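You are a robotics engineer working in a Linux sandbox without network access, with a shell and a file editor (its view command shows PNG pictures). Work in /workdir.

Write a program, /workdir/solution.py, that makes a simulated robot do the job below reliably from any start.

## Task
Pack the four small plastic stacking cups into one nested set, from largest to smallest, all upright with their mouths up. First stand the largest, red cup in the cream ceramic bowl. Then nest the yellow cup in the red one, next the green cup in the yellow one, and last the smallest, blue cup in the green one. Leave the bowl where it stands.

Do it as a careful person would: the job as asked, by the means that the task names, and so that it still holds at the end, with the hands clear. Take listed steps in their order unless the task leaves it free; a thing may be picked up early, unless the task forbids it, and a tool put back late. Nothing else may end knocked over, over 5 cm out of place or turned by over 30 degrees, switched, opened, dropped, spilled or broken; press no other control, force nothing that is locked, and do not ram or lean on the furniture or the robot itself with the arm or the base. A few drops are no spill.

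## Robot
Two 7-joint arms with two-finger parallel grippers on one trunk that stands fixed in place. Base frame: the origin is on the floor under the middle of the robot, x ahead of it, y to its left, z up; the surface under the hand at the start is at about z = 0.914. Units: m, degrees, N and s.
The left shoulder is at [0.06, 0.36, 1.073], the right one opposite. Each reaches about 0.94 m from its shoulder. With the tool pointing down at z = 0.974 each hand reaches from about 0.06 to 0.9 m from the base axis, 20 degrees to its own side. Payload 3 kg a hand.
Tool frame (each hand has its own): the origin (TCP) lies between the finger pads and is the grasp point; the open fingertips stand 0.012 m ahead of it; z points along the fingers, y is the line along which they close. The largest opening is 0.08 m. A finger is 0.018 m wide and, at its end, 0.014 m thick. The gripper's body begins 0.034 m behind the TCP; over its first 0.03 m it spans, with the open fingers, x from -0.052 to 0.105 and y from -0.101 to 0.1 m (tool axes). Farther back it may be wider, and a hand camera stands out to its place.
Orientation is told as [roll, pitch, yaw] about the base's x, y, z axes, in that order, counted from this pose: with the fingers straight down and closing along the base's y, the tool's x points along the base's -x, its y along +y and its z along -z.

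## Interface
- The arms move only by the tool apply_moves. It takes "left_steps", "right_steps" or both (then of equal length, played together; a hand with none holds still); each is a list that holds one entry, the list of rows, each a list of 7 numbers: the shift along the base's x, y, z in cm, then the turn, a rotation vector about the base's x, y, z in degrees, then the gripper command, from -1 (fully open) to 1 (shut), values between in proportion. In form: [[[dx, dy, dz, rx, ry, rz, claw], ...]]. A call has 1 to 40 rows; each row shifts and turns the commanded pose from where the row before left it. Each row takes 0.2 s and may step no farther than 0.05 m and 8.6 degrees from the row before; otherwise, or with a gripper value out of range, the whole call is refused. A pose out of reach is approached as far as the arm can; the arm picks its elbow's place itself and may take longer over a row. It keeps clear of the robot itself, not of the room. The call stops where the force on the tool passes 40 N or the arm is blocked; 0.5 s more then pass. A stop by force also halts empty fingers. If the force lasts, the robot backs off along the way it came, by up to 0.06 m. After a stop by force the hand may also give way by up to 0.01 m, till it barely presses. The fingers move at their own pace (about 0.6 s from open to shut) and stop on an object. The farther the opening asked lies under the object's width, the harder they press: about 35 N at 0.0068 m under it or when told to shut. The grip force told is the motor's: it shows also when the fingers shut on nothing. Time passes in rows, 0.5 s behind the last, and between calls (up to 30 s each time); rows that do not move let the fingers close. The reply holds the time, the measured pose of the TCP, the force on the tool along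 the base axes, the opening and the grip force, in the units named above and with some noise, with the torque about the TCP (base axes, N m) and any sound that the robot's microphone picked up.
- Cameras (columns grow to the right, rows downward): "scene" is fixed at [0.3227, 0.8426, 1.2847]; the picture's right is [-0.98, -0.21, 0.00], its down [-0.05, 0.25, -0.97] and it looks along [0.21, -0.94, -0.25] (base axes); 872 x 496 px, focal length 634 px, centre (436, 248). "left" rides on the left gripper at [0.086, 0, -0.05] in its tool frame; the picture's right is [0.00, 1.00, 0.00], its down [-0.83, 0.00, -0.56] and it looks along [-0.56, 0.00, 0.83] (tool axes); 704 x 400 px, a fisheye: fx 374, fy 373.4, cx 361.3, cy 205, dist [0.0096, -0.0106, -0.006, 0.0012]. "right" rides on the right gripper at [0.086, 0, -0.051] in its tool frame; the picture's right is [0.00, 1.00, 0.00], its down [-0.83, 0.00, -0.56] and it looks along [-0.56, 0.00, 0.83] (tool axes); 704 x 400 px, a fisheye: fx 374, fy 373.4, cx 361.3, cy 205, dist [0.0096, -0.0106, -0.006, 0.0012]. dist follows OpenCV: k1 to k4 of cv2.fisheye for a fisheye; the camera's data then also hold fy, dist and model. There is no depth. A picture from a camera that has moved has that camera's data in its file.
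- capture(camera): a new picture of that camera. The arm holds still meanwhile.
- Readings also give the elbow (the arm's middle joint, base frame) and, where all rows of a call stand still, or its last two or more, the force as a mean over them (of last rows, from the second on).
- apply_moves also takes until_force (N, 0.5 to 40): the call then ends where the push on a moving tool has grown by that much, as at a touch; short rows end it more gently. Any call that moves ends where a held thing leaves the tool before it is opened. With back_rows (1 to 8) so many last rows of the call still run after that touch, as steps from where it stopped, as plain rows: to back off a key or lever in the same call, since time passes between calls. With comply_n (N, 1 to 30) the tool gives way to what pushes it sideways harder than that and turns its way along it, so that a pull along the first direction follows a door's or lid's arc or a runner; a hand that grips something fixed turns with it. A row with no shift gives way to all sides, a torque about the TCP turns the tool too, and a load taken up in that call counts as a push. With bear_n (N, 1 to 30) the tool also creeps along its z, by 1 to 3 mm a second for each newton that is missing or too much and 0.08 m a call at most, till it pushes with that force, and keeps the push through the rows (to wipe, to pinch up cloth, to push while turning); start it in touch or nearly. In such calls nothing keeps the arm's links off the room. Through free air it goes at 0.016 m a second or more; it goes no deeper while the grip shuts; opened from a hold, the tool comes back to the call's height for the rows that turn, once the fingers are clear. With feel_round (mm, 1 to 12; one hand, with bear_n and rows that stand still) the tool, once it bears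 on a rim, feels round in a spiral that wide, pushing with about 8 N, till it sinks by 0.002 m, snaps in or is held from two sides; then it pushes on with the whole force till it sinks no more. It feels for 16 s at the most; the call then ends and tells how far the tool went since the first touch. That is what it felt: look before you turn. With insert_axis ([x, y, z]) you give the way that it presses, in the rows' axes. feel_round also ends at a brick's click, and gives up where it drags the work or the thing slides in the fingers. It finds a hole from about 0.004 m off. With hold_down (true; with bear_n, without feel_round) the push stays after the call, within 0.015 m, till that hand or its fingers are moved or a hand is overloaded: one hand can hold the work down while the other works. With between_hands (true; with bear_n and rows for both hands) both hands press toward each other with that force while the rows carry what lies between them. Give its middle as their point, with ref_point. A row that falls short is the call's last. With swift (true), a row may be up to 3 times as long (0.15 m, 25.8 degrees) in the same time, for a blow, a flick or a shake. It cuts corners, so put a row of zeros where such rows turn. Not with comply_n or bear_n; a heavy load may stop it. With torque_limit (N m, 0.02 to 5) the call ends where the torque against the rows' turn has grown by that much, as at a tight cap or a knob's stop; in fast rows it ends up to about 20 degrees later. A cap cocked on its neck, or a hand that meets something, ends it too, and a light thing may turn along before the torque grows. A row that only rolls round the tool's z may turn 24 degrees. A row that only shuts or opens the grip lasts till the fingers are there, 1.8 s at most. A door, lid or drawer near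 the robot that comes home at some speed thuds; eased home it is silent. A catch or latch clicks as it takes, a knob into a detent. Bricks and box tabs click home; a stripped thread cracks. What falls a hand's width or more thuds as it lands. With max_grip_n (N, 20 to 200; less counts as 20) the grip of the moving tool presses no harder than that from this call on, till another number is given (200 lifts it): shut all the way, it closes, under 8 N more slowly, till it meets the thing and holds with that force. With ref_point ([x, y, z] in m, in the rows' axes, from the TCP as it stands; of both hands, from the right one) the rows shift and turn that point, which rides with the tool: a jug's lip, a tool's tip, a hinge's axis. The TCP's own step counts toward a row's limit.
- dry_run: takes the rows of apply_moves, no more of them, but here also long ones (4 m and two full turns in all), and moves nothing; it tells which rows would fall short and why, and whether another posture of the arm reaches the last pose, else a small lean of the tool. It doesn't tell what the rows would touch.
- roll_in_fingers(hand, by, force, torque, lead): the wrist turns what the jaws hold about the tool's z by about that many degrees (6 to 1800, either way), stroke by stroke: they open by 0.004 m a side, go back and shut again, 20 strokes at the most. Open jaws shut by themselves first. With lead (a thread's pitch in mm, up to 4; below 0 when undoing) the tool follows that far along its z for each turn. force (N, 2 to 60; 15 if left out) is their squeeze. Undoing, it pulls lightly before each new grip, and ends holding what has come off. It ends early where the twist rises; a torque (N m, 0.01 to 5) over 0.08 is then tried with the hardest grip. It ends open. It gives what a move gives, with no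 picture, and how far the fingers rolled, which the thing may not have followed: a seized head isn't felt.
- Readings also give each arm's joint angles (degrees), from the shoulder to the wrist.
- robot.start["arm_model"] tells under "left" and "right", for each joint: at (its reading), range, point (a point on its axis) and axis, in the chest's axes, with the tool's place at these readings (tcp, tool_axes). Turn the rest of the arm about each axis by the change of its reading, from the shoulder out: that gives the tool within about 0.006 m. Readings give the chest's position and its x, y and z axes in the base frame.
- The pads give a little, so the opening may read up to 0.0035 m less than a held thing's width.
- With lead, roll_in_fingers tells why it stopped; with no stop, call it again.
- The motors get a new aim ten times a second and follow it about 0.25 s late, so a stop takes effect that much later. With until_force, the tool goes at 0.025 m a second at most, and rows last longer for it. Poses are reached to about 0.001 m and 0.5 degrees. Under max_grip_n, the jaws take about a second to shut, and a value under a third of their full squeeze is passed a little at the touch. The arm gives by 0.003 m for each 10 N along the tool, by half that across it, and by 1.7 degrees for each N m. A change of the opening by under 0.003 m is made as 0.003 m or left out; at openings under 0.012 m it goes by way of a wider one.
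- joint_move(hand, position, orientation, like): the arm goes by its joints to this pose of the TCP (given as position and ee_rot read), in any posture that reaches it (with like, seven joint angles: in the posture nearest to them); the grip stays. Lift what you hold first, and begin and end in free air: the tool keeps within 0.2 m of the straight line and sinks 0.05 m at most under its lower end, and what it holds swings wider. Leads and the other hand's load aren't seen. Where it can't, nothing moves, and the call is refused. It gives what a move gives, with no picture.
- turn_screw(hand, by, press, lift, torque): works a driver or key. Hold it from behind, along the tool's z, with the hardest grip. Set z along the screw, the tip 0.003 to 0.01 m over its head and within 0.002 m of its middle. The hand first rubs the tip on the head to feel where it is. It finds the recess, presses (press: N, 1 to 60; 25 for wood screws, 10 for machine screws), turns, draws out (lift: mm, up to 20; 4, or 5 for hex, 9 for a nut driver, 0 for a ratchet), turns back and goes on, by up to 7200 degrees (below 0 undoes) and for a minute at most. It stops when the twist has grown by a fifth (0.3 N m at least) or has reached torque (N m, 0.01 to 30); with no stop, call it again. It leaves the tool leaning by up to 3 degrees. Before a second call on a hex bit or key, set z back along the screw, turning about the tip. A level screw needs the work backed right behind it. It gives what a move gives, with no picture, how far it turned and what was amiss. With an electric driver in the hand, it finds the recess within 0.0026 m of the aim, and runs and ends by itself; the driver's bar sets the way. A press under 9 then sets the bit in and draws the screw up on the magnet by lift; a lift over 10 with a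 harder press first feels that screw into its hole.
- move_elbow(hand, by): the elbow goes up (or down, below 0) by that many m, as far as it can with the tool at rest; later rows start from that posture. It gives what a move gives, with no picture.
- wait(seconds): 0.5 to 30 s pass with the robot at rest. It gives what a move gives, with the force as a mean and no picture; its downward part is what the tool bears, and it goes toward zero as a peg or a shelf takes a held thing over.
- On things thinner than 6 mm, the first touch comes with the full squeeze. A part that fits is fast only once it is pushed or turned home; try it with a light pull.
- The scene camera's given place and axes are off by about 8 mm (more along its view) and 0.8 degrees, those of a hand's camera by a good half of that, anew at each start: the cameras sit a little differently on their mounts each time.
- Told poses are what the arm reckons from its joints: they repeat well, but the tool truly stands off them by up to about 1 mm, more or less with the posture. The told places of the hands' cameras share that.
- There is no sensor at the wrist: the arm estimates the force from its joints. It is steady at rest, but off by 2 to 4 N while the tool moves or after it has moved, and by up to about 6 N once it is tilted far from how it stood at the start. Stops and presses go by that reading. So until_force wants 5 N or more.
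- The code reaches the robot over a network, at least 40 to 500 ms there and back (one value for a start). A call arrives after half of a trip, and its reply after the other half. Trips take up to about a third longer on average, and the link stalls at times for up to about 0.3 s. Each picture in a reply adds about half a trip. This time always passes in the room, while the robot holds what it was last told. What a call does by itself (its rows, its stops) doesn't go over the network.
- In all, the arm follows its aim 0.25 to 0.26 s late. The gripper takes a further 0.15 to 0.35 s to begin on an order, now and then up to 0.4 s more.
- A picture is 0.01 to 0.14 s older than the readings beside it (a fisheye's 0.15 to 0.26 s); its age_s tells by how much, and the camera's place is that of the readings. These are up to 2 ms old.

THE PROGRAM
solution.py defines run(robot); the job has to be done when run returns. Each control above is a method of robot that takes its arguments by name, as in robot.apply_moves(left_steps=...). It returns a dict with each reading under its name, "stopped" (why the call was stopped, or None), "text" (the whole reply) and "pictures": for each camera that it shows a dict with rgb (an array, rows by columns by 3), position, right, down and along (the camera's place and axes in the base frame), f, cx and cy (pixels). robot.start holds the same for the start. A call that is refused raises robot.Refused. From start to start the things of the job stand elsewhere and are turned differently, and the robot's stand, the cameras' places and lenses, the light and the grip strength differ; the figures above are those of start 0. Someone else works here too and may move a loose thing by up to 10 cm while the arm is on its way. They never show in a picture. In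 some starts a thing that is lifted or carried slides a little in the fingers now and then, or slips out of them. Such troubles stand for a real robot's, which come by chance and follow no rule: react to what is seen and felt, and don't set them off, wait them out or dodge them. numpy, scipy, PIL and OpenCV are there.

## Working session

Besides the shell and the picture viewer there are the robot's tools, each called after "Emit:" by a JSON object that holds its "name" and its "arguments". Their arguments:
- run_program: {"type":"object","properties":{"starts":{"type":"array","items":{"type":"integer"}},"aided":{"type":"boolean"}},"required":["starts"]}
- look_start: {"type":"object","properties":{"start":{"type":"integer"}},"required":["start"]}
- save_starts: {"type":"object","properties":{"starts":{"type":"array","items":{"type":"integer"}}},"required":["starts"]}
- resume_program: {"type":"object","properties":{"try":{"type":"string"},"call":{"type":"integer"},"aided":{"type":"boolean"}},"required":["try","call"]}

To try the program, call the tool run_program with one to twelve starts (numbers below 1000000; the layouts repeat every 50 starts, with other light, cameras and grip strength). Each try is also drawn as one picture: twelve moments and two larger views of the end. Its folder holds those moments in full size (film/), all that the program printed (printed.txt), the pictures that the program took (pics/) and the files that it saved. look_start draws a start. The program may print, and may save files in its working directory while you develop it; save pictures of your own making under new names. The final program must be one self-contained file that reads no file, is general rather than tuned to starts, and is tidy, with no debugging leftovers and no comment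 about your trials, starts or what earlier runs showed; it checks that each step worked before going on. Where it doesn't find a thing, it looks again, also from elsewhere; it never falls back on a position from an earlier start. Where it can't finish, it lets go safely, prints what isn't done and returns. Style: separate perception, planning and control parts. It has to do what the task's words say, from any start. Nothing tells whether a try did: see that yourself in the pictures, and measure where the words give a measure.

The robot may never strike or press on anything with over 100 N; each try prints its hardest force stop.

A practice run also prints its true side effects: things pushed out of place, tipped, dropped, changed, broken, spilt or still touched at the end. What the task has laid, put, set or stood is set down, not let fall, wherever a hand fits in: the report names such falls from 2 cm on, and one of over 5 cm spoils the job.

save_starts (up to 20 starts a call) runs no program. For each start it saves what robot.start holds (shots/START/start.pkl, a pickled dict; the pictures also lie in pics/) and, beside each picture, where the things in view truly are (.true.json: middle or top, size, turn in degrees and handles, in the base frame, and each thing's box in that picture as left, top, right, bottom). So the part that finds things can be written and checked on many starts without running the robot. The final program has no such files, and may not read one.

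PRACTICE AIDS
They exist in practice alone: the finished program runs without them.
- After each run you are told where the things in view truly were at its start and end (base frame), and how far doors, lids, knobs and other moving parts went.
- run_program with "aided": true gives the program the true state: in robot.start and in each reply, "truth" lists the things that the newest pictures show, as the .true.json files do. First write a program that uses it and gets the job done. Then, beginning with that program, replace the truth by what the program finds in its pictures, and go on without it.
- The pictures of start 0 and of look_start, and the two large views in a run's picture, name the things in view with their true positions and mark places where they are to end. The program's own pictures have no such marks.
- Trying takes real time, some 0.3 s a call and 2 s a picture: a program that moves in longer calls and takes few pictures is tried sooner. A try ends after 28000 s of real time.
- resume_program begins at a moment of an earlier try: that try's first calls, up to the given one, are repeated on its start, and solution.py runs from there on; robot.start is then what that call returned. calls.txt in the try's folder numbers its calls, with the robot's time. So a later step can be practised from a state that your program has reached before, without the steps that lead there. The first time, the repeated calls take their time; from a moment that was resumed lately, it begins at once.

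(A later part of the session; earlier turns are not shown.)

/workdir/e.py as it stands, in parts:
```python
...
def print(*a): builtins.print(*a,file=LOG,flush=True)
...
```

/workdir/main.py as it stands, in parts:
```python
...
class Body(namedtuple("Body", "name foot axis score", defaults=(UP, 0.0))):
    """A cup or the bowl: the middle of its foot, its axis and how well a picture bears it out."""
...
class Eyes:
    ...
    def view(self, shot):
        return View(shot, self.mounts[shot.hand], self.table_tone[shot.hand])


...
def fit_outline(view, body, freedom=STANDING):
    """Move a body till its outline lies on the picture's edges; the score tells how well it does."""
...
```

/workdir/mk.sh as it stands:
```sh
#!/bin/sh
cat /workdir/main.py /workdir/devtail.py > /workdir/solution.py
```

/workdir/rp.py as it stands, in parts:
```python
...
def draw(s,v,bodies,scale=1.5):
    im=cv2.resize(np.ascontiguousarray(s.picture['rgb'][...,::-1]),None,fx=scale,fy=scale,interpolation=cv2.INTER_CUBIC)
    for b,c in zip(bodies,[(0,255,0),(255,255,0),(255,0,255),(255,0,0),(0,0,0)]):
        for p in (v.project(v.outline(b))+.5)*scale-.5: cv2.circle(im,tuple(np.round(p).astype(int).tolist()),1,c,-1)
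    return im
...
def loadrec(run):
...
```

```bash
cd /workdir && sed -n 660,960p main.py; cat devtail.py; cat st.py
```

```text
            if self.pose(hand).point[2] < height - 0.012:
                raise Setback("a hand could not rise")

    def set_opening(self, hand, opening):
        self.asked_opening[hand] = max(0.0, opening)
        self._play({hand: self.pose(hand)}, 1)

    def rest(self, hand):
        if not self.is_at(hand, rest_pose(hand)):
            self.rise(hand, EMPTY_HEIGHT)
            self.move(**{hand: rest_pose(hand)})

    def make_way_for(self, hand):
        self.rest("right" if hand == "left" else "left")

    def travel(self, hand, goal, height=EMPTY_HEIGHT):
        """Rise to at least this height, then go to a goal above the things on the table."""
        self.make_way_for(hand)
        self.rise(hand, height)
        self.move(**{hand: goal})

    def can_reach(self, hand, poses):
        corners = [self.pose(hand), *poses]
        rows = [self._rows(hand, start, end, 1)[0] for start, end in zip(corners, corners[1:])]
        try:
            return "fall short" not in self.robot.dry_run(**{hand + "_steps": [rows]})["text"]
        except self.robot.Refused:
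            return False


# ---------------------------------------------------------------------------------------------
# The job
# ---------------------------------------------------------------------------------------------

# The cup on the fingers: where it goes, where it came from, how it sits and a view of it sitting so.
Load = namedtuple("Load", "route origin hold view")

FOUND = 0.7  # score from which a search counts a thing as found
CONFIRMED = 0.42  # score from which a thing counts as being where it is expected
MOST_SETBACKS = 16


class Job:
    """Finds, carries and checks one cup after another, and goes on from what it sees after a setback."""

    def __init__(self, robot):
        self.arms = Arms(robot)
        self.eyes = None
        self.places = {}  # where each thing was last seen; a low score means that it has to be found again
        self.nested = []
        self.load = None
        self.attempts = Counter()  # per cup and stance, so that one that keeps failing gives way to another

    def work(self):
        self.survey()
        setbacks = 0
        while len(self.nested) < len(CUPS):
            try:
                if self.load is None:
                    self.pick(CUPS[len(self.nested)])
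                self.deliver()
            except Setback as setback:
                print(f"Setback: {setback}.")
                setbacks += 1
                if setbacks > MOST_SETBACKS:
                    raise DeadEnd(f"too many setbacks, the last being that {setback}") from setback

    # Looking

    def survey(self):
        shots = [self.arms.shoot(hand, self.arms.readings["pictures"]) for hand in SIDES]
        for left, right in zip(survey_poses("left"), survey_poses("right")):
            with suppress(Setback):  # a picture from short of the pose serves as well
                self.arms.move(left=left, right=right)
            shots += [self.arms.shoot(hand) for hand in SIDES]
        self.eyes = Eyes(shots)
        views = [self.eyes.view(shot) for shot in shots]
        self.places = {name: body for name in SHAPES if (body := find_thing(views, name)) and body.score > FOUND}

    def look(self, hand, attending):
        """Take a picture, and note the places of the loose cups in it other than the one attended to."""
        view = self.eyes.view(self.arms.shoot(hand))
        for name in CUPS[len(self.nested):]:
            if name != attending and (cup := find_thing([view], name)) and cup.score > FOUND:
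                self.places[name] = cup
        return view

    def things(self):
        """Everything known to stand on the table; the nested cups go with the topmost of them."""
        known = {name: body for name, body in self.places.items() if body.score > CONFIRMED}
        if self.nested:
            top = self.places[self.nested[-1]].foot
            known.update({name: Body(name, at_height(top, NESTED_FOOT[name])) for name in ("bowl", *self.nested)})
        return list(known.values())

    def support(self):
        """The name of what the next cup goes into."""
        return self.nested[-1] if self.nested else "bowl"

    def locate(self, name):
        """Where a thing is; one that isn't known for sure is searched for from above."""
        last = self.places.get(name)
        if last and last.score > CONFIRMED:
            return last
        levels = [NESTED_FOOT[name]] if name == self.support() else [TABLE, NESTED_FOOT[name]]
        views = []
        for hand, pose in lookouts(last and last.foot):
            self.arms.travel(hand, pose)
            views.append(self.look(hand, name))
            found = [body for level in levels if (body := find_thing(views, name, level))
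                     and body.score > FOUND and (level == levels[0] or self.is_over_support(body))]
            if found:
                self.places[name] = found[-1]
                return found[-1]
        raise DeadEnd(f"{describe(name)} is nowhere to be seen upright")

    def is_over_support(self, cup):
        support = self.places.get(self.support())
        return support is not None and flat_gap(cup.foot, support.foot) < 0.03

    def confirm(self, view, name, tolerance, least_score=CONFIRMED):
        """Measure a thing where it is expected; if it has gone from there, note that and break off."""
        expected = self.places[name]
        seen = fit_outline(view, expected)
        if seen.score <= least_score:
            elsewhere = find_thing([view], name, expected.foot[2])
            seen = elsewhere if elsewhere and elsewhere.score > FOUND else expected._replace(score=0.0)
        self.places[name] = seen
        if seen.score <= least_score or flat_gap(seen.foot, expected.foot) > tolerance:
            raise Setback(f"{describe(name)} does not stand where it was expected")
        return seen

    # Taking a cup

    def seat(self, name):
        return Body(name, at_height(self.places[self.support()].foot, NESTED_FOOT[name]))

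    def choose_route(self, cup):
        routes = plan_routes(cup, self.seat(cup.name), self.things(), self.eyes.bare_table)
        routes.sort(key=lambda route: route.cost + 2 * self.attempts[cup.name, route.pick] ** 2)
        for route in routes[:12]:
            self.arms.make_way_for(route.pick.hand)
            self.arms.rise(route.pick.hand, EMPTY_HEIGHT)
            if self.arms.can_reach(route.pick.hand, route_poses(route, cup)):
                self.attempts[cup.name, route.pick] += 1
                return route
        raise DeadEnd(f"no hand can take {describe(cup.name)} to its place")

    def pick(self, name):
        self.locate(self.support())
        route = self.choose_route(self.locate(name))
        stance, hand, touch = route.pick, route.pick.hand, TOUCH_OPENING[name]
        self.arms.asked_opening[hand] = max(0.0, touch - 0.02)
        self.arms.travel(hand, hover_pose(stance, self.places[name]))
        cup = self.confirm(self.look(hand, name), name, 0.015, FOUND)
        if stance_cost(stance, cup, self.things()) == np.inf:
            raise Setback(f"the hand has no room at {describe(name)}")
        self.arms.move(**{hand: shifted(grip_pose(stance, cup), 0.025 * UP)})
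        self.confirm(self.look(hand, name), name, 0.004)
        grip = grip_pose(stance, cup)
        if self.arms.lower(hand, grip) or not self.arms.is_at(hand, grip):
            raise Setback(f"the fingers did not get into {describe(name)}")
        self.arms.set_opening(hand, touch - 0.001)
        self.arms.set_opening(hand, touch + 0.006)
        self.load = Load(route, cup, hold_of(cup, grip), self.look(hand, name))

    # Carrying it and setting it down

    def cup_in_hand(self):
        return held_cup(self.load.origin.name, self.load.hold, self.arms.pose(self.load.route.pick.hand))

    def feel_load(self):
        cup = self.cup_in_hand()
        if not self.arms.is_bearing_on_wall(self.load.route.pick.hand):
            self.let_go()
            self.places[cup.name] = Body(cup.name, at_height(cup.foot, TABLE))
            raise Setback(f"{describe(cup.name)} is not on the fingers")

    def look_past_load(self):
        """Take a picture with the held cup masked out, and allow for it if the cup has slid on the fingers."""
        self.feel_load()
        hand, name = self.load.route.pick.hand, self.load.origin.name
        view = self.look(hand, name)
        if slid := find_slide(self.load.view, view, self.cup_in_hand()):
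            print(f"Note: {describe(name)} has slid on the fingers.")
            self.load = self.load._replace(hold=hold_of(slid, self.arms.pose(hand)), view=view)
        view.hide(self.cup_in_hand())
        return view

    def carry_to(self, pose):
        self.feel_load()
        stance = self.load.route.pick
        self.arms.travel(stance.hand, pose, grip_pose(stance, carried(self.load.origin)).point[2])

    def deliver(self):
        """Bring the held cup to its route's goal; if that has become impossible, put it back."""
        stance, goal = self.load.route.drop, self.load.route.goal
        if is_nested(goal):
            goal, usable = self.seat(goal.name), self.places[self.support()].score > CONFIRMED
        else:
            usable = has_room(goal, self.things())
        if not usable or stance_cost(stance, goal, self.things()) == np.inf:
            self.put_back()
            return
        goal = self.approach_seat(stance, goal) if is_nested(goal) else self.approach_spot(stance, goal)
        self.set_down(stance, goal)
        self.check_placed(stance, goal)

    def approach_seat(self, stance, seat):
        """Bring the cup over what it goes into, measuring that from the side and again from above."""
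        self.carry_to(peek_pose(stance, seat))
        support = self.confirm(self.look_past_load(), self.support(), 0.015)
        first = self.seat(seat.name)
        self.carry_to(placing_pose(stance, self.load.hold, carried(first)))
        view = self.look_past_load()
        if view.shows(view.project(view.outline(support))).mean() > 0.33:
            self.confirm(view, support.name, 0.007)
        return first._replace(foot=(first.foot + self.seat(seat.name).foot) / 2)

    def approach_spot(self, stance, spot):
        """Bring the cup over a spot on the table, making sure on the way that it is still free."""
        self.carry_to(peek_pose(stance, spot))
        self.look_past_load()
        if not has_room(spot, self.things()):
            raise Setback("the spot on the table is no longer free")
        self.carry_to(placing_pose(stance, self.load.hold, carried(spot)))
        return spot

    def set_down(self, stance, goal):
        """Lower the cup till it is felt to stand at the goal's height, and only then let it go."""
        hand, pose = stance.hand, placing_pose(stance, self.load.hold, goal)
        gap = seat_gap(pose, goal)
        lowest = shifted(pose, (gap or -0.008) * UP)
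        touched = (self.arms.lower(hand, shifted(pose, (gap + 0.008) * UP))
                   or self.arms.lower(hand, lowest, step=0.002, force=6))
        short = self.arms.pose(hand).point[2] - pose.point[2] - gap
        if short > 0.03:
            raise Setback(f"{describe(goal.name)} met something on its way down")
        if short > 0.007 and is_nested(goal):  # it rubs on the wall round it, and is eased in
            touched = self.arms.lower(hand, lowest, step=0.002, force=12)
        if not touched and not gap:
            raise Setback(f"{describe(goal.name)} found nothing to stand on")
        self.let_go()
        self.places[goal.name] = goal

    def let_go(self):
        self.arms.set_opening(self.load.route.pick.hand, TOUCH_OPENING[self.load.origin.name] - 0.012)
        self.load = None

    def put_back(self):
        stance, origin = self.load.route.pick, self.load.origin
        self.carry_to(placing_pose(stance, self.load.hold, carried(origin)))
        self.set_down(stance, origin)

    def check_placed(self, stance, goal):
        """Look at the cup just set down; it is nested if it is round, centred and as deep as it should be."""
        self.arms.travel(stance.hand, hover_pose(stance, goal))
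        seen = fit_outline(self.look(stance.hand, goal.name), goal, STACKED)
        off_level = abs(seen.foot[2] - goal.foot[2]) > 0.009
        self.places[goal.name] = seen if off_level else seen._replace(foot=at_height(seen.foot, goal.foot[2]))
        if seen.score < FOUND or off_level or flat_gap(seen.foot, goal.foot) > 0.006:
            raise Setback(f"{describe(goal.name)} does not stand as it should")
        if is_nested(goal):
            self.nested.append(goal.name)

    def withdraw(self):
        """Set down whatever is still held, and take both hands clear."""
        for step in (self.put_back, self.put_down_here):
            if self.load:
                with suppress(Setback):
                    step()
        for hand in SIDES:
            with suppress(Setback):
                self.arms.rest(hand)

    def put_down_here(self):
        hand = self.load.route.pick.hand
        self.arms.lower(hand, shifted(self.arms.pose(hand), (TABLE - 0.008 - self.cup_in_hand().foot[2]) * UP))
        self.let_go()


def describe(name):
    return "the bowl" if name == "bowl" else f"the {name} cup"


def run(robot):
    job = Job(robot)
    try:
        job.work()
    except (DeadEnd, Setback) as reason:
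        print(f"Not done: {reason}. Cups not nested: {', '.join(CUPS[len(job.nested):])}.")
    else:
        print("All four cups are nested in the bowl.")
    finally:
        job.withdraw()


# ===== development logging =====
import pickle as _pk
_LOG = open("log.txt", "w")
_REC = []
np.set_printoptions(precision=4, suppress=True, linewidth=200)
def _log(*a):
    print(*a, file=_LOG, flush=True)
_play0 = Arms._play
def _play(self, goals, step, **options):
    r = _play0(self, goals, step, **options)
    for h, g in goals.items():
        R = self.readings
        _log("  move", R["time_s"], h, "to", g.point, "err", ((self.pose(h).point - g.point) * 1e3).round(1), "F", R[h + "_ft_force"], "w", R[h + "_grip_width"], options or "", (r or "")[:60])
    return r
Arms._play = _play
_shoot0 = Arms.shoot
def _shoot(self, hand, pictures=None):
    s = _shoot0(self, hand, pictures)
    _REC.append(dict(hand=hand, tool=tuple(s.tool), opening=s.opening))
    _log("  shot", len(_REC) - 1)
    return s
Arms.shoot = _shoot
_confirm0 = Job.confirm
def _confirm(self, view, name, tolerance, *a):
    e = self.places[name]; s = fit_outline(view, e)
    _log("CONFIRM", name, tolerance, "d", ((s.foot - e.foot) * 1e3).round(1)[:2], "score %.2f" % s.score, "shown %.2f" % view.shows(view.project(view.outline(e))).mean(), s.foot)
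    return _confirm0(self, view, name, tolerance, *a)
Job.confirm = _confirm
_slide0 = find_slide
def find_slide(before, view, cup):
    b = fit_outline(view, cup, HELD)
    inside = view.area(view.outline(cup)) & (view.clear > 0)
    shades = [either.likeness(cup.name) * np.exp(either.tone[..., 2]) for either in (before, view)]
    then, now = (unit((shade - cv2.GaussianBlur(shade, (0, 0), 5))[inside]) for shade in shades)
    _REC[-1]["held"] = tuple(cup)
    _log("SLIDE", cup.name, "alike %.2f free %.2f" % (then @ now, b.score), "dfoot %.1f dmouth %.1f" % (1e3 * np.linalg.norm(b.foot - cup.foot), 1e3 * np.linalg.norm(b.mouth - cup.mouth)))
    return _slide0(before, view, cup)
_fit0 = fit_outline
def fit_outline(view, body, freedom=STANDING):
    b = _fit0(view, body, freedom)
    if freedom is STACKED:
        _log("PLACED", b.name, "d", ((b.foot - body.foot) * 1e3).round(1), "score %.2f" % b.score)
    return b
_pick0 = Job.pick
def _pick(self, name):
    _pick0(self, name)
    L = self.load
    _log("PICKED", name, L.route.pick, L.route.drop, "cost %.1f" % L.route.cost, "goal", L.route.goal.foot)
Job.pick = _pick
_down0 = Job.let_go
def _let_go(self):
    _log("LETGO", self.load.origin.name, "foot", self.cup_in_hand().foot, "dz %.1f" % (1e3 * (self.cup_in_hand().foot[2] - self.load.route.goal.foot[2])))
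    _down0(self)
Job.let_go = _let_go
_run0 = run
def run(robot):
    try:
        _run0(robot)
    finally:
        _pk.dump(_REC, open("rec.pkl", "wb"))
import sys,glob,re,numpy as np
runs=sorted(sum((glob.glob(f'runs/{a}_*') for a in sys.argv[1:]),[]))
S={}
def add(k,r,v): S.setdefault(k,[]).append((r[5:],v))
num=lambda s:[float(x) for x in re.findall(r'-?\d+\.?\d*',s)]
for r in runs:
    try: L=open(r+'/log.txt').read().splitlines()
    except: continue
    for l in L:
        w=l.split()
        if w[0]=='SLIDE': add('slide '+w[1]+' (fixed free dfoot dmouth)',r,num(l))
        if w[0]=='CONFIRM':
            v=num(l.split(' d ')[1]); d=np.hypot(v[0],v[1])
            kind='support' if any(x.startswith('SLIDE') for x in L[L.index(l)-1:L.index(l)]) else 'pick'
            add(f'confirm {kind} {w[1]} {w[2]} (d score shown)',r,[d,v[2],v[3]])
        if w[0]=='PLACED': v=num(l); add('placed '+w[1]+' (d dz score)',r,[np.hypot(v[0],v[1]),v[2],v[3]])
        if w[0]=='LETGO': add('letgo '+w[1],r,[num(l)[-1]])
np.set_printoptions(precision=2,suppress=True,linewidth=200)
for k in sorted(S):
    a=np.array([v for _,v in S[k]]); print(k.ljust(48),len(a),'min',a.min(0),'p10',np.percentile(a,10,0),'med',np.median(a,0),'p90',np.percentile(a,90,0),'max',a.max(0))
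```

```bash
cd /workdir && ./mk.sh && python3 -c "import ast;ast.parse(open('solution.py').read())" && grep -c faults solution.py; wc -l solution.py; ls runs | tail -5
```

```text
2
1016 solution.py
017_start33
018_start21
018_start23
018_start74
018_start83
```

Emit:
{"name": "run_program", "arguments": {"starts": [152,153,154,158,163,169,184,206,227,238,239,215]}}

```text
start 152: the program ran to its end; ended at 169 s after 90 calls; force stops 0; side effects: none; picture: runs/019_start152/film.png
truly, at the start (base frame, m): stacking cup middle [0.466, 0.204, 0.948], turned 4.0 degrees; side bowl middle [0.678, 0.005, 0.94], turned -124.0 degrees; stacking cup middle [0.505, -0.151, 0.943], turned -63.0 degrees; stacking cup middle [0.685, 0.18, 0.939], turned 109.0 degrees; stacking cup middle [0.846, 0.056, 0.934], turned 24.0 degrees
truly, at the end (base frame, m): stacking cup middle [0.678, 0.005, 0.961], turned -3.0 degrees; side bowl middle [0.678, 0.005, 0.94], turned -124.0 degrees; stacking cup middle [0.678, 0.005, 0.961], turned -56.0 degrees; stacking cup middle [0.679, 0.005, 0.96], turned 96.0 degrees; stacking cup middle [0.679, 0.004, 0.96], turned 17.0 degrees; paper plate middle [0.76, -0.525, 0.924], turned 90.0 degrees; chocolate cookie middle [0.768, -0.532, 0.924], turned 90.0 degrees
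All four cups are nested in the bowl.

start 153: the program ran to its end; ended at 139 s after 97 calls; force stops 0; side effects: none; picture: runs/019_start153/film.png
truly, at the start (base frame, m): stacking cup middle [0.651, 0.145, 0.948], turned -80.0 degrees; side bowl middle [0.654, -0.005, 0.94], turned -164.0 degrees; stacking cup middle [0.573, -0.354, 0.943], turned -90.0 degrees; stacking cup middle [0.765, 0.273, 0.939], turned 33.0 degrees; stacking cup middle [0.87, -0.241, 0.934], turned -124.0 degrees
truly, at the end (base frame, m): stacking cup middle [0.654, -0.005, 0.961], turned -92.0 degrees; side bowl middle [0.654, -0.005, 0.94], turned -164.0 degrees; stacking cup middle [0.654, -0.006, 0.961], turned -56.0 degrees; stacking cup middle [0.655, -0.006, 0.96], turned 7.0 degrees; stacking cup middle [0.656, -0.007, 0.96], turned -100.0 degrees
Setback: the yellow cup does not stand where it was expected.
All four cups are nested in the bowl.

start 154: the program ran to its end; ended at 125 s after 90 calls; force stops 0; side effects: none; picture: runs/019_start154/film.png
truly, at the start (base frame, m): stacking cup middle [0.566, 0.335, 0.948], turned 100.0 degrees; side bowl middle [0.574, -0.013, 0.94], turned -22.0 degrees; stacking cup middle [0.585, -0.226, 0.943], turned -131.0 degrees; stacking cup middle [0.784, -0.004, 0.939], turned -43.0 degrees; stacking cup middle [0.827, 0.151, 0.934], turned -155.0 degrees
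truly, at the end (base frame, m): stacking cup middle [0.574, -0.013, 0.961], turned 66.0 degrees; side bowl middle [0.574, -0.013, 0.94], turned -22.0 degrees; stacking cup middle [0.575, -0.014, 0.961], turned -113.0 degrees; stacking cup middle [0.576, -0.014, 0.96], turned -37.0 degrees; stacking cup middle [0.575, -0.014, 0.96], turned -175.0 degrees; paper plate middle [0.71, -0.475, 0.924], turned 90.0 degrees; chocolate cookie middle [0.718, -0.482, 0.924], turned 90.0 degrees; pothos cutting middle [0.896, -0.436, 1.029], turned 90.0 degrees
All four cups are nested in the bowl.

start 158: the program ran to its end; ended at 129 s after 88 calls; force stops 0; side effects: none; picture: runs/019_start158/film.png
truly, at the start (base frame, m): stacking cup middle [0.621, 0.32, 0.948], turned -50.0 degrees; side bowl middle [0.744, 0.153, 0.94], turned 88.0 degrees; stacking cup middle [0.555, -0.225, 0.943], turned -65.0 degrees; stacking cup middle [0.755, 0.266, 0.939], turned 92.0 degrees; stacking cup middle [0.631, -0.053, 0.934], turned -175.0 degrees
truly, at the end (base frame, m): stacking cup middle [0.744, 0.153, 0.961], turned -62.0 degrees; side bowl middle [0.744, 0.153, 0.94], turned 88.0 degrees; stacking cup middle [0.744, 0.152, 0.961], turned -32.0 degrees; stacking cup middle [0.744, 0.151, 0.96], turned 97.0 degrees; stacking cup middle [0.744, 0.15, 0.96], turned -157.0 degrees; paper plate middle [0.71, -0.475, 0.924], turned 90.0 degrees; chocolate cookie middle [0.718, -0.482, 0.924], turned 90.0 degrees
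All four cups are nested in the bowl.

start 163: the program ran to its end; ended at 149 s after 122 calls; force stops 0; side effects: none; picture: runs/019_start163/film.png
truly, at the start (base frame, m): stacking cup middle [0.633, 0.067, 0.948], turned 72.0 degrees; side bowl middle [0.813, 0.04, 0.94], turned -117.0 degrees; stacking cup middle [0.58, -0.284, 0.943], turned 68.0 degrees; stacking cup middle [0.929, -0.106, 0.939], turned 107.0 degrees; stacking cup middle [0.938, -0.328, 0.934], turned -117.0 degrees
truly, at the end (base frame, m): stacking cup middle [0.814, 0.04, 0.961], turned 68.0 degrees; side bowl middle [0.813, 0.04, 0.94], turned -117.0 degrees; stacking cup middle [0.58, -0.284, 0.943], turned 68.0 degrees; stacking cup middle [0.929, -0.106, 0.939], turned 107.0 degrees; stacking cup middle [0.938, -0.328, 0.934], turned -117.0 degrees
Setback: the red cup does not stand where it was expected.
Setback: the red cup does not stand where it was expected.
Setback: the red cup does not stand where it was expected.
Setback: the red cup does not stand where it was expected.
Setback: the red cup does not stand where it was expected.
Setback: the red cup does not stand where it was expected.
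Setback: the red cup does not stand where it was expected.
Setback: the red cup does not stand where it was expected.
Setback: the red cup does not stand where it was expected.
Setback: the red cup does not stand where it was expected.
Setback: the red cup does not stand where it was expected.
Setback: the red cup does not stand where it was expected.
Setback: the red cup does not stand where it was expected.
Setback: the red cup does not stand where it was expected.
Setback: the red cup does not stand where it was expected.
Setback: the yellow cup does not stand where it was expected.
Setback: the yellow cup does not stand where it was expected.
Not done: too many setbacks, the last being that the yellow cup does not stand where it was expected. Cups not nested: yellow, green, blue.

start 169: the program ran to its end; ended at 68 s after 58 calls; force stops 0; side effects: none; picture: runs/019_start169/film.png
truly, at the start (base frame, m): stacking cup middle [0.748, 0.318, 0.948], turned 179.0 degrees; side bowl middle [0.507, 0.008, 0.94], turned -153.0 degrees; stacking cup middle [0.595, -0.367, 0.943], turned -79.0 degrees; stacking cup middle [0.963, 0.154, 0.939], turned 124.0 degrees; stacking cup middle [0.775, -0.139, 0.934], turned 147.0 degrees
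truly, at the end (base frame, m): stacking cup middle [0.507, 0.009, 0.961], turned 154.0 degrees; side bowl middle [0.507, 0.008, 0.94], turned -153.0 degrees; stacking cup middle [0.507, 0.009, 0.961], turned -39.0 degrees; stacking cup middle [0.963, 0.154, 0.939], turned 124.0 degrees; stacking cup middle [0.775, -0.139, 0.934], turned 147.0 degrees; paper plate middle [0.81, -0.625, 0.924], turned 90.0 degrees
Setback: the red cup does not stand where it was expected.
Setback: the red cup does not stand where it was expected.
Not done: no hand can take the green cup to its place. Cups not nested: green, blue.

start 184: the program ran to its end; ended at 156 s after 109 calls; force stops 0; side effects: none; picture: runs/019_start184/film.png
truly, at the start (base frame, m): stacking cup middle [0.555, 0.125, 0.948], turned 176.0 degrees; side bowl middle [0.903, 0.071, 0.94], turned -113.0 degrees; stacking cup middle [0.682, -0.211, 0.943], turned -175.0 degrees; stacking cup middle [0.758, 0.319, 0.939], turned 62.0 degrees; stacking cup middle [0.861, -0.11, 0.934], turned 125.0 degrees
truly, at the end (base frame, m): stacking cup middle [0.904, 0.071, 0.961], turned -175.0 degrees; side bowl middle [0.903, 0.07, 0.94], turned -113.0 degrees; stacking cup middle [0.903, 0.07, 0.961], turned -151.0 degrees; stacking cup middle [0.903, 0.07, 0.96], turned 48.0 degrees; stacking cup middle [0.903, 0.069, 0.96], turned 150.0 degrees
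All four cups are nested in the bowl.

start 206: the program ran to its end; ended at 185 s after 115 calls; force stops 0; side effects: none; picture: runs/019_start206/film.png
truly, at the start (base frame, m): stacking cup middle [0.72, 0.176, 0.948], turned 75.0 degrees; side bowl middle [0.814, -0.215, 0.94], turned 154.0 degrees; stacking cup middle [0.55, -0.227, 0.943], turned 1.0 degrees; stacking cup middle [0.925, 0.129, 0.939], turned -6.0 degrees; stacking cup middle [0.81, -0.353, 0.934], turned 17.0 degrees
truly, at the end (base frame, m): stacking cup middle [0.814, -0.215, 0.961], turned 48.0 degrees; side bowl middle [0.814, -0.215, 0.94], turned 154.0 degrees; stacking cup middle [0.815, -0.215, 0.961], turned 7.0 degrees; stacking cup middle [0.815, -0.216, 0.96], turned -45.0 degrees; stacking cup middle [0.816, -0.216, 0.96], turned 72.0 degrees
Setback: the yellow cup does not stand where it was expected.
All four cups are nested in the bowl.

start 227: the program ran to its end; ended at 177 s after 109 calls; force stops 0; side effects: none; picture: runs/019_start227/film.png
truly, at the start (base frame, m): stacking cup middle [0.834, 0.268, 0.948], turned -172.0 degrees; side bowl middle [0.84, 0.103, 0.94], turned 61.0 degrees; stacking cup middle [0.804, -0.251, 0.943], turned 100.0 degrees; stacking cup middle [0.576, 0.132, 0.939], turned 40.0 degrees; stacking cup middle [0.578, -0.151, 0.934], turned -95.0 degrees
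truly, at the end (base frame, m): stacking cup middle [0.84, 0.103, 0.961], turned 178.0 degrees; side bowl middle [0.84, 0.103, 0.94], turned 61.0 degrees; stacking cup middle [0.84, 0.103, 0.961], turned 142.0 degrees; stacking cup middle [0.84, 0.102, 0.96], turned 47.0 degrees; stacking cup middle [0.84, 0.101, 0.96], turned -69.0 degrees
All four cups are nested in the bowl.

start 238: the program ran to its end; ended at 194 s after 97 calls; force stops 0; side effects: none; picture: runs/019_start238/film.png
truly, at the start (base frame, m): stacking cup middle [0.568, 0.35, 0.948], turned -157.0 degrees; side bowl middle [0.528, -0.01, 0.94], turned -172.0 degrees; stacking cup middle [0.562, -0.277, 0.943], turned 35.0 degrees; stacking cup middle [0.961, 0.218, 0.939], turned -144.0 degrees; stacking cup middle [0.908, -0.274, 0.934], turned -173.0 degrees
truly, at the end (base frame, m): stacking cup middle [0.529, -0.01, 0.961], turned 160.0 degrees; side bowl middle [0.528, -0.01, 0.94], turned -172.0 degrees; stacking cup middle [0.528, -0.01, 0.961], turned 67.0 degrees; stacking cup middle [0.528, -0.01, 0.96], turned -167.0 degrees; stacking cup middle [0.529, -0.009, 0.96], turned -140.0 degrees; paper plate middle [0.81, -0.575, 0.924], turned 90.0 degrees; chocolate cookie middle [0.818, -0.582, 0.924], turned 90.0 degrees
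Setback: the red cup does not stand where it was expected.
All four cups are nested in the bowl.

start 239: the program ran to its end; ended at 202 s after 111 calls; force stops 0; side effects: none; picture: runs/019_start239/film.png
truly, at the start (base frame, m): stacking cup middle [0.651, 0.316, 0.948], turned -147.0 degrees; side bowl middle [0.6, -0.04, 0.94], turned -42.0 degrees; stacking cup middle [0.799, -0.268, 0.943], turned 42.0 degrees; stacking cup middle [0.67, 0.139, 0.939], turned -124.0 degrees; stacking cup middle [0.919, -0.072, 0.934], turned -113.0 degrees
truly, at the end (base frame, m): stacking cup middle [0.6, -0.04, 0.961], turned -180.0 degrees; side bowl middle [0.6, -0.04, 0.94], turned -42.0 degrees; stacking cup middle [0.601, -0.041, 0.961], turned 66.0 degrees; stacking cup middle [0.601, -0.041, 0.96], turned -139.0 degrees; stacking cup middle [0.602, -0.042, 0.96], turned -108.0 degrees
All four cups are nested in the bowl.

start 215: the program ran to its end; ended at 129 s after 91 calls; force stops 0; side effects: none; picture: runs/019_start215/film.png
truly, at the start (base frame, m): stacking cup middle [0.514, 0.246, 0.948], turned 102.0 degrees; side bowl middle [0.668, -0.011, 0.94], turned -58.0 degrees; stacking cup middle [0.502, -0.372, 0.943], turned -6.0 degrees; stacking cup middle [0.696, 0.189, 0.939], turned 13.0 degrees; stacking cup middle [0.763, -0.336, 0.934], turned 30.0 degrees
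truly, at the end (base frame, m): stacking cup middle [0.668, -0.011, 0.961], turned 85.0 degrees; side bowl middle [0.668, -0.011, 0.94], turned -58.0 degrees; stacking cup middle [0.668, -0.011, 0.961], turned 26.0 degrees; stacking cup middle [0.668, -0.011, 0.96], turned -4.0 degrees; stacking cup middle [0.668, -0.01, 0.96], turned 57.0 degrees
All four cups are nested in the bowl.
```

```bash
cd /workdir && grep -v "  move" runs/019_start163/log.txt | head -120
```

```text
  shot 0
  shot 1
  shot 2
  shot 3
  shot 4
  shot 5
  shot 6
CONFIRM red 0.015 d [2.4 3.2] score 0.48 shown 1.00 [0.636  0.0684 0.914 ]
  shot 7
  shot 8
CONFIRM red 0.015 d [0.2 0.2] score 0.47 shown 1.00 [0.6354 0.0691 0.914 ]
  shot 9
  shot 10
CONFIRM red 0.015 d [ 1.  -0.2] score 0.52 shown 1.00 [0.6357 0.0685 0.914 ]
  shot 11
  shot 12
CONFIRM red 0.015 d [ 3.2 -1.1] score 0.52 shown 1.00 [0.6362 0.0683 0.914 ]
  shot 13
  shot 14
CONFIRM red 0.015 d [1.2 0.3] score 0.50 shown 1.00 [0.6351 0.0685 0.914 ]
  shot 15
  shot 16
CONFIRM red 0.015 d [0.4 0.3] score 0.56 shown 1.00 [0.6352 0.0693 0.914 ]
  shot 17
  shot 18
CONFIRM red 0.015 d [ 0.1 -0.2] score 0.53 shown 1.00 [0.6351 0.0685 0.914 ]
  shot 19
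  shot 20
CONFIRM red 0.015 d [1.6 1.1] score 0.45 shown 1.00 [0.6364 0.0692 0.914 ]
  shot 21
  shot 22
CONFIRM red 0.015 d [-0.2 -2.8] score 0.65 shown 1.00 [0.6339 0.0652 0.914 ]
  shot 23
  shot 24
CONFIRM red 0.015 d [-0.4  0.3] score 0.51 shown 1.00 [0.6357 0.0686 0.914 ]
  shot 25
  shot 26
CONFIRM red 0.015 d [-1.  -4.2] score 0.85 shown 1.00 [0.6331 0.0648 0.914 ]
  shot 27
CONFIRM red 0.004 d [0. 0.] score 0.00 shown 0.62 [0.6331 0.0648 0.914 ]
  shot 28
CONFIRM red 0.015 d [3.7 1.4] score 0.44 shown 1.00 [0.6491 0.004  0.914 ]
  shot 29
  shot 30
CONFIRM red 0.015 d [-1.7 -2.1] score 0.70 shown 1.00 [0.6469 0.0031 0.914 ]
  shot 31
  shot 32
CONFIRM red 0.015 d [ 1.1 -0.1] score 0.49 shown 1.00 [0.6478 0.005  0.914 ]
  shot 33
  shot 34
CONFIRM red 0.015 d [0.1 1.4] score 0.56 shown 1.00 [0.6471 0.0066 0.914 ]
  shot 35
  shot 36
CONFIRM red 0.015 d [ 0.4 -2.5] score 1.00 shown 1.00 [0.6469 0.0021 0.914 ]
  shot 37
CONFIRM red 0.004 d [ 0.2 -0.1] score 0.93 shown 0.60 [0.6471 0.0019 0.914 ]
  shot 38
PICKED red Stance(hand='right', lean=28, swing=0) Stance(hand='right', lean=28, swing=0) cost 17.5 goal [0.8138 0.0344 0.927 ]
  shot 39
SLIDE red alike 0.84 free 1.00 dfoot 4.1 dmouth 4.1
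CONFIRM bowl 0.015 d [2.5 4.2] score 0.93 shown 0.69 [0.8163 0.0385 0.914 ]
  shot 40
SLIDE red alike 0.87 free 1.00 dfoot 3.9 dmouth 3.8
CONFIRM bowl 0.007 d [-1.2  2.4] score 0.83 shown 0.35 [0.8151 0.0409 0.914 ]
LETGO red foot [0.8161 0.0398 0.9292] dz 2.2
  shot 41
PLACED red d [-1.3 -1.4 -3. ] score 1.00
  shot 42
CONFIRM yellow 0.015 d [4.4 8.6] score 0.59 shown 1.00 [ 0.5826 -0.2828  0.914 ]
  shot 43
  shot 44
CONFIRM yellow 0.015 d [2.7 3.3] score 0.57 shown 1.00 [ 0.5832 -0.283   0.914 ]
```

```bash
cd /workdir && cat runs/019_start169/log.txt | head -120; cat rp.py; cat sh2.py
```

```text
  shot 0
  shot 1
  move 3.0 left to [0.62 0.27 1.25] err [-0.8 -0.3 -0.3] F [-0.1, 0.0, 0.6] w 0.08  
  move 3.0 right to [ 0.62 -0.27  1.25] err [ 0.2 -0.4  0. ] F [-0.9, 0.4, -0.1] w 0.08  
  shot 2
  shot 3
  move 6.2 left to [0.68 0.27 1.22] err [ 1.4  0.2 -0.5] F [0.5, 0.3, -0.2] w 0.08  
  move 6.2 right to [ 0.68 -0.27  1.22] err [ 0.6 -0.7 -0.3] F [0.4, 1.1, -1.3] w 0.08  
  shot 4
  shot 5
  move 12.3 right to [ 0.5  -0.5   1.22] err [-0.6  0.7 -0.5] F [1.2, 1.1, -0.4] w 0.08  
  move 13.8 left to [0.7246 0.3186 1.0678] err [ 0.4 -0.4  0.7] F [-0.2, 0.7, 0.8] w 0.0264  
  shot 6
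CONFIRM red 0.015 d [-0.  -0.4] score 1.00 shown 1.00 [0.7504 0.3166 0.914 ]
  move 15.0 left to [0.749  0.3167 1.0078] err [-0.1 -0.4 -0.4] F [1.5, 0.0, 0.4] w 0.0264  
  shot 7
CONFIRM red 0.004 d [0. 0.] score 0.00 shown 0.73 [0.7504 0.3166 0.914 ]
  move 16.1 left to [0.7489 0.3163 1.045 ] err [-0.7  0.4 -0.2] F [0.8, -0.8, -0.5] w 0.0264  
  move 17.1 left to [0.71   0.2714 1.0678] err [ 0.3 -0.3 -0.1] F [0.6, 0.4, 0.1] w 0.0264  
  shot 8
CONFIRM red 0.015 d [ -9.9 -31.2] score 0.88 shown 1.00 [0.7257 0.2367 0.914 ]
  move 18.1 left to [0.7047 0.2406 1.0676] err [0.2 0.9 0.7] F [0.6, 0.6, -0.1] w 0.0264  
  shot 9
CONFIRM red 0.015 d [-0.1 -0.3] score 1.00 shown 1.00 [0.7255 0.2364 0.914 ]
  move 19.2 left to [0.7246 0.2366 1.0076] err [-0.3  0.5 -0.5] F [0.3, 0.3, -0.7] w 0.0264  
  shot 10
CONFIRM red 0.004 d [-0.1 -0.9] score 0.83 shown 0.75 [0.7254 0.2356 0.914 ]
  move 20.9 left to [0.7246 0.2366 0.9826] err [ 0.3 -1.2 -0.6] F [-0.3, -0.8, 0.3] w 0.0264 {'until_force': 8} 
  move 22.0 left to [0.7249 0.2354 0.982 ] err [ 0.   0.  -0.1] F [-0.4, -0.7, 0.1] w 0.0456  
  move 23.1 left to [0.7249 0.2354 0.9819] err [ 0.   0.  -0.2] F [-0.3, -0.8, -0.3] w 0.0494  
  shot 11
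PICKED red Stance(hand='left', lean=8, swing=0) Stance(hand='left', lean=8, swing=0) cost 5.2 goal [0.509  0.0072 0.927 ]
  move 24.8 left to [0.7249 0.2354 1.0766] err [-0.6  0.2  1. ] F [1.1, 0.1, -1.2] w 0.0496  
  move 27.2 left to [0.477  0.0323 1.0966] err [-0.5 -0.4 -0.3] F [0.5, 0.5, -0.8] w 0.0496  
  shot 12
SLIDE red alike 0.85 free 1.00 dfoot 1.3 dmouth 1.5
CONFIRM bowl 0.015 d [-1.7 -0.8] score 0.99 shown 0.75 [0.5073 0.0064 0.914 ]
  move 28.3 left to [0.5065 0.007  1.0766] err [ 0.6  0.2 -1. ] F [-0.7, 0.1, -0.5] w 0.0496  
  shot 13
SLIDE red alike 0.86 free 0.96 dfoot 2.1 dmouth 1.7
CONFIRM bowl 0.007 d [ 1.9 -0. ] score 0.88 shown 0.60 [0.5092 0.0064 0.914 ]
  move 31.9 left to [0.5075 0.007  1.0036] err [-0.6  0.2  0.4] F [0.5, 0.3, 0.2] w 0.0496 {'until_force': 8} 
  move 34.0 left to [0.5075 0.007  0.9876] err [-0.1  0.3  7.7] F [0.9, -0.1, 1.5] w 0.0496 {'until_force': 6} stopped in row 8 (left hand): the force on the tool changed 
LETGO red foot [0.5081 0.0069 0.9267] dz -0.3
  move 35.6 left to [0.5074 0.0073 0.9953] err [0. 0. 0.] F [1.2, 0.0, 1.2] w 0.035  
  move 36.7 left to [0.5074 0.0073 1.045 ] err [0.4 0.1 0.7] F [0.0, -0.1, -0.7] w 0.035  
  move 37.7 left to [0.4915 0.0196 1.0806] err [ 0.3  0.1 -1.3] F [1.3, -0.3, -0.8] w 0.035  
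  shot 14
PLACED red d [ 0.   1.3 -3.4] score 1.00
  move 41.1 left to [0.5  0.5  1.22] err [-0.9 -0.3  0.2] F [1.1, -0.3, 0.5] w 0.035  
  move 42.9 right to [ 0.5701 -0.3792  1.0588] err [-0.2 -0.4 -0.1] F [1.4, 0.4, 0.4] w 0.0156  
  shot 15
CONFIRM yellow 0.015 d [-3.2 14.2] score 1.00 shown 1.00 [ 0.5928 -0.3659  0.914 ]
  move 44.0 right to [ 0.5913 -0.3659  0.9988] err [0.9 0.  0.3] F [-0.3, 1.4, 0.8] w 0.0156  
  shot 16
CONFIRM yellow 0.004 d [-0.3  0.2] score 1.00 shown 0.69 [ 0.5925 -0.3657  0.914 ]
  move 45.7 right to [ 0.5913 -0.3659  0.9738] err [-0.9 -0.2 -0.2] F [0.4, 1.0, 0.1] w 0.0156 {'until_force': 8} 
  move 46.8 right to [ 0.5904 -0.3661  0.9736] err [ 1.   0.7 -0.1] F [0.6, 0.4, -0.5] w 0.0346  
  move 48.0 right to [ 0.5914 -0.3654  0.9735] err [ 0.   0.  -0.1] F [0.6, 0.3, -0.7] w 0.0382  
  shot 17
PICKED yellow Stance(hand='right', lean=12, swing=0) Stance(hand='right', lean=12, swing=0) cost 1.1 goal [0.5083 0.0077 0.9315]
  move 49.6 right to [ 0.5914 -0.3654  1.0678] err [-1.  -0.5  0.3] F [1.5, 1.4, -1.8] w 0.0382  
  move 52.9 right to [ 0.4727 -0.0215  1.0878] err [ 0.2 -0.3  0. ] F [1.1, 0.0, -1.7] w 0.0384  
  shot 18
SLIDE yellow alike 0.87 free 1.00 dfoot 1.9 dmouth 2.3
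CONFIRM red 0.015 d [-2.9  0.1] score 1.00 shown 0.71 [0.5053 0.0078 0.927 ]
  move 54.0 right to [0.5043 0.0069 1.0678] err [ 0.2 -0.9  0. ] F [-0.6, 0.8, -0.2] w 0.0384  
  shot 19
SLIDE yellow alike 0.88 free 0.96 dfoot 1.8 dmouth 2.0
CONFIRM red 0.007 d [0.2 0.4] score 1.00 shown 0.50 [0.5055 0.0082 0.927 ]
  move 58.1 right to [0.5043 0.0071 0.9993] err [-0.4  0.6  0.3] F [1.8, 0.5, -1.3] w 0.0384 {'until_force': 8} 
  move 60.1 right to [0.5043 0.0071 0.9833] err [-0.3  0.1  8.5] F [1.0, 0.5, 0.0] w 0.0384 {'until_force': 6} stopped in row 7 (right hand): the force on the tool changed
LETGO yellow foot [0.5048 0.0083 0.932 ] dz 0.5
  move 61.6 right to [0.504  0.0072 0.9918] err [ 0.   0.  -0.1] F [1.1, 1.2, -0.1] w 0.0244  
  move 62.8 right to [0.504  0.0072 1.045 ] err [0.2 0.3 0.7] F [0.8, 1.7, -1.4] w 0.0244  
  move 63.5 right to [ 0.4855 -0.0085  1.0763] err [ 0.  -0.2 -1.7] F [1.5, 1.7, -2.1] w 0.0244  
  shot 20
PLACED yellow d [ 0.6 -1.3 -2.4] score 1.00
  move 68.4 right to [ 0.5  -0.5   1.22] err [-0.3  1.7  1.5] F [0.8, 1.0, -0.4] w 0.0244  
import glob,json,numpy as np,sys
from PIL import Image
import main as M
CAM=np.array([[0,1,0],[-0.83,0,-0.56],[-0.56,0,0.83]],float)
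def shot(f,opening=0.08):
    j=json.load(open(f[:-4]+'.json')); j['rgb']=np.array(Image.open(f).convert('RGB'))
    hand='left' if 'left' in f else 'right'
    told=np.column_stack([j[k] for k in('right','down','along')])
    a=np.radians(34.0); C=np.array([[0,1,0],[-np.cos(a),0,-np.sin(a)],[-np.sin(a),0,np.cos(a)]]).T
    axes=told@C.T
    return M.Shot(hand,j,M.Pose(np.array(j['position'])-axes@[0.086,0,-0.0505],axes),opening)
def load(run):
    fs=sorted(f for f in glob.glob(run+'/pics/*.png') if 'scene' not in f)
    eyes=M.Eyes([shot(f) for f in fs[:6]])
    return eyes,{f.split('/')[-1][:3]:f for f in fs}
import cv2
def draw(s,v,bodies,scale=1.5):
    im=cv2.resize(np.ascontiguousarray(s.picture['rgb'][...,::-1]),None,fx=scale,fy=scale,interpolation=cv2.INTER_CUBIC)
    for b,c in zip(bodies,[(0,255,0),(255,255,0),(255,0,255),(255,0,0),(0,0,0)]):
        for p in (v.project(v.outline(b))+.5)*scale-.5: cv2.circle(im,tuple(np.round(p).astype(int).tolist()),1,c,-1)
    return im
import pickle
def loadrec(run):
    fs=sorted(f for f in glob.glob(run+'/pics/*.png') if 'scene' not in f)
    R=pickle.load(open(run+'/rec.pkl','rb')); assert len(fs)==len(R),(len(fs),len(R))
    S=[shot(f)._replace(tool=M.Pose(*r['tool']),opening=r['opening']) for f,r in zip(fs,R)]
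    for s,r in zip(S,R): assert s.hand==r['hand']
    import os
    if not os.path.exists(run+'/eyes.pkl'): pickle.dump(M.Eyes(S[:6]),open(run+'/eyes.pkl','wb'))
    return pickle.load(open(run+'/eyes.pkl','rb')),S,R
import sys,glob,cv2,numpy as np,json
fs=sorted(f for f in glob.glob(sys.argv[1]+'/pics/*.png') if 'scene' not in f)
a,b=(int(sys.argv[2]),int(sys.argv[3])) if len(sys.argv)>2 else (0,99)
T=[]
for f in fs[a:b]:
    im=cv2.resize(cv2.imread(f),(440,250),interpolation=cv2.INTER_AREA); j=json.load(open(f[:-4]+'.json'))
    cv2.putText(im,f.split('/')[-1][:-4]+' '+str(np.round(j['position'],3)),(5,18),0,.5,(0,255,255),2); T.append(im)
while len(T)%4: T.append(T[0]*0)
cv2.imwrite('v/a.png',np.vstack([np.hstack(T[i:i+4]) for i in range(0,len(T),4)]))
```

```bash
cd /workdir && cat > d163.py <<'E'
import rp,main as M,numpy as np,cv2
np.set_printoptions(precision=4,suppress=True,linewidth=200)
eyes,S,R=rp.loadrec('runs/019_start163')
print(eyes.mounts, len(eyes.bare_table), eyes.table_tone)
ims=[]
for k,name,xy in ((6,'red',(0.633,0.067)),(26,'red',(0.633,0.067)),(42,'yellow',(.58,-.284)),(36,'red',(.647,.002))):
    v=eyes.view(S[k]); b0=M.Body(name,np.array([*xy,M.TABLE])); b=M.fit_outline(v,b0); print(k,S[k].hand,b)
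    ims.append(rp.draw(S[k],v,[b,b0],1.3))
cv2.imwrite('v/a.png',np.vstack([np.hstack(ims[:2]),np.hstack(ims[2:])]))
E
python3 d163.py; grep -E "  move|shot" runs/019_start163/log.txt | head -30
```

```text
{'left': array([-0.0015,  0.001 , -0.0137, -0.0044,  0.007 , -0.0047]), 'right': array([ 0.0028, -0.0037,  0.0006, -0.01  ,  0.0009,  0.0094])} 881 {'left': array([0.1965, 0.2175, 4.8399], dtype=float32), 'right': array([0.1801, 0.2563, 4.7603], dtype=float32)}
6 left Body(name='red', foot=array([0.636 , 0.0684, 0.914 ]), axis=array([0., 0., 1.]), score=np.float64(0.4791666666666667))
26 right Body(name='red', foot=array([0.6331, 0.0648, 0.914 ]), axis=array([0., 0., 1.]), score=np.float64(0.8541666666666666))
42 left Body(name='yellow', foot=array([ 0.5825, -0.2828,  0.914 ]), axis=array([0., 0., 1.]), score=np.float64(0.6145833333333334))
36 right Body(name='red', foot=array([0.6469, 0.0021, 0.914 ]), axis=array([0., 0., 1.]), score=np.float64(1.0))
  shot 0
  shot 1
  move 3.0 left to [0.62 0.27 1.25] err [-0.5  0.4 -0.3] F [-3.4, -0.5, 0.1] w 0.0799  
  move 3.0 right to [ 0.62 -0.27  1.25] err [-0.2 -1.  -0.2] F [-0.1, -0.3, 0.7] w 0.0799  
  shot 2
  shot 3
  move 6.2 left to [0.68 0.27 1.22] err [-0.2  0.1 -0.5] F [-2.7, 1.0, 0.7] w 0.0799  
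  move 6.2 right to [ 0.68 -0.27  1.22] err [ 0.   0.7 -0.3] F [-1.6, -0.7, 2.1] w 0.0799  
  shot 4
  shot 5
  move 13.2 right to [ 0.5  -0.5   1.22] err [ 0.4  0.9 -0.1] F [-2.6, -1.0, -1.7] w 0.0799  
  move 15.2 left to [0.6065 0.0791 1.0679] err [ 0.1 -0.2 -0.7] F [-3.6, 2.0, 1.2] w 0.0273  
  shot 6
  move 16.6 left to [0.6335 0.0652 1.184 ] err [ 0.7 -0.  -0.2] F [-3.2, 1.0, -0.6] w 0.0273  
  shot 7
  move 18.1 left to [0.6121 0.0806 1.0678] err [-1.   0.7  0.2] F [-1.5, 1.7, 1.4] w 0.0273  
  shot 8
  move 19.3 left to [0.6352 0.0689 1.184 ] err [-0.1 -0.7  0.7] F [-3.4, -0.7, -0.2] w 0.0273  
  shot 9
  move 20.9 left to [0.6076 0.0825 1.0679] err [-0.7 -0.4 -1.2] F [-3.2, 0.5, 1.1] w 0.0273  
  shot 10
  move 22.6 left to [0.6346 0.0687 1.184 ] err [0.5 1.3 1. ] F [-2.4, 0.5, -1.1] w 0.0273  
  shot 11
  move 24.2 left to [0.602  0.0851 1.068 ] err [ 0.1 -0.7 -1.1] F [-3.0, 0.3, -0.5] w 0.0273  
  shot 12
  move 25.7 left to [0.633  0.0694 1.184 ] err [-0.3  0.3  0.6] F [-2.1, 2.1, -1.1] w 0.0273  
  shot 13
  move 27.1 left to [0.6108 0.08   1.0678] err [-0.   0.2  0.2] F [-3.7, 1.6, 0.3] w 0.0273  
  shot 14
  move 28.4 left to [0.6339 0.0683 1.184 ] err [ 0.3 -0.1  0.4] F [-2.2, 1.2, -1.0] w 0.0273  
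```

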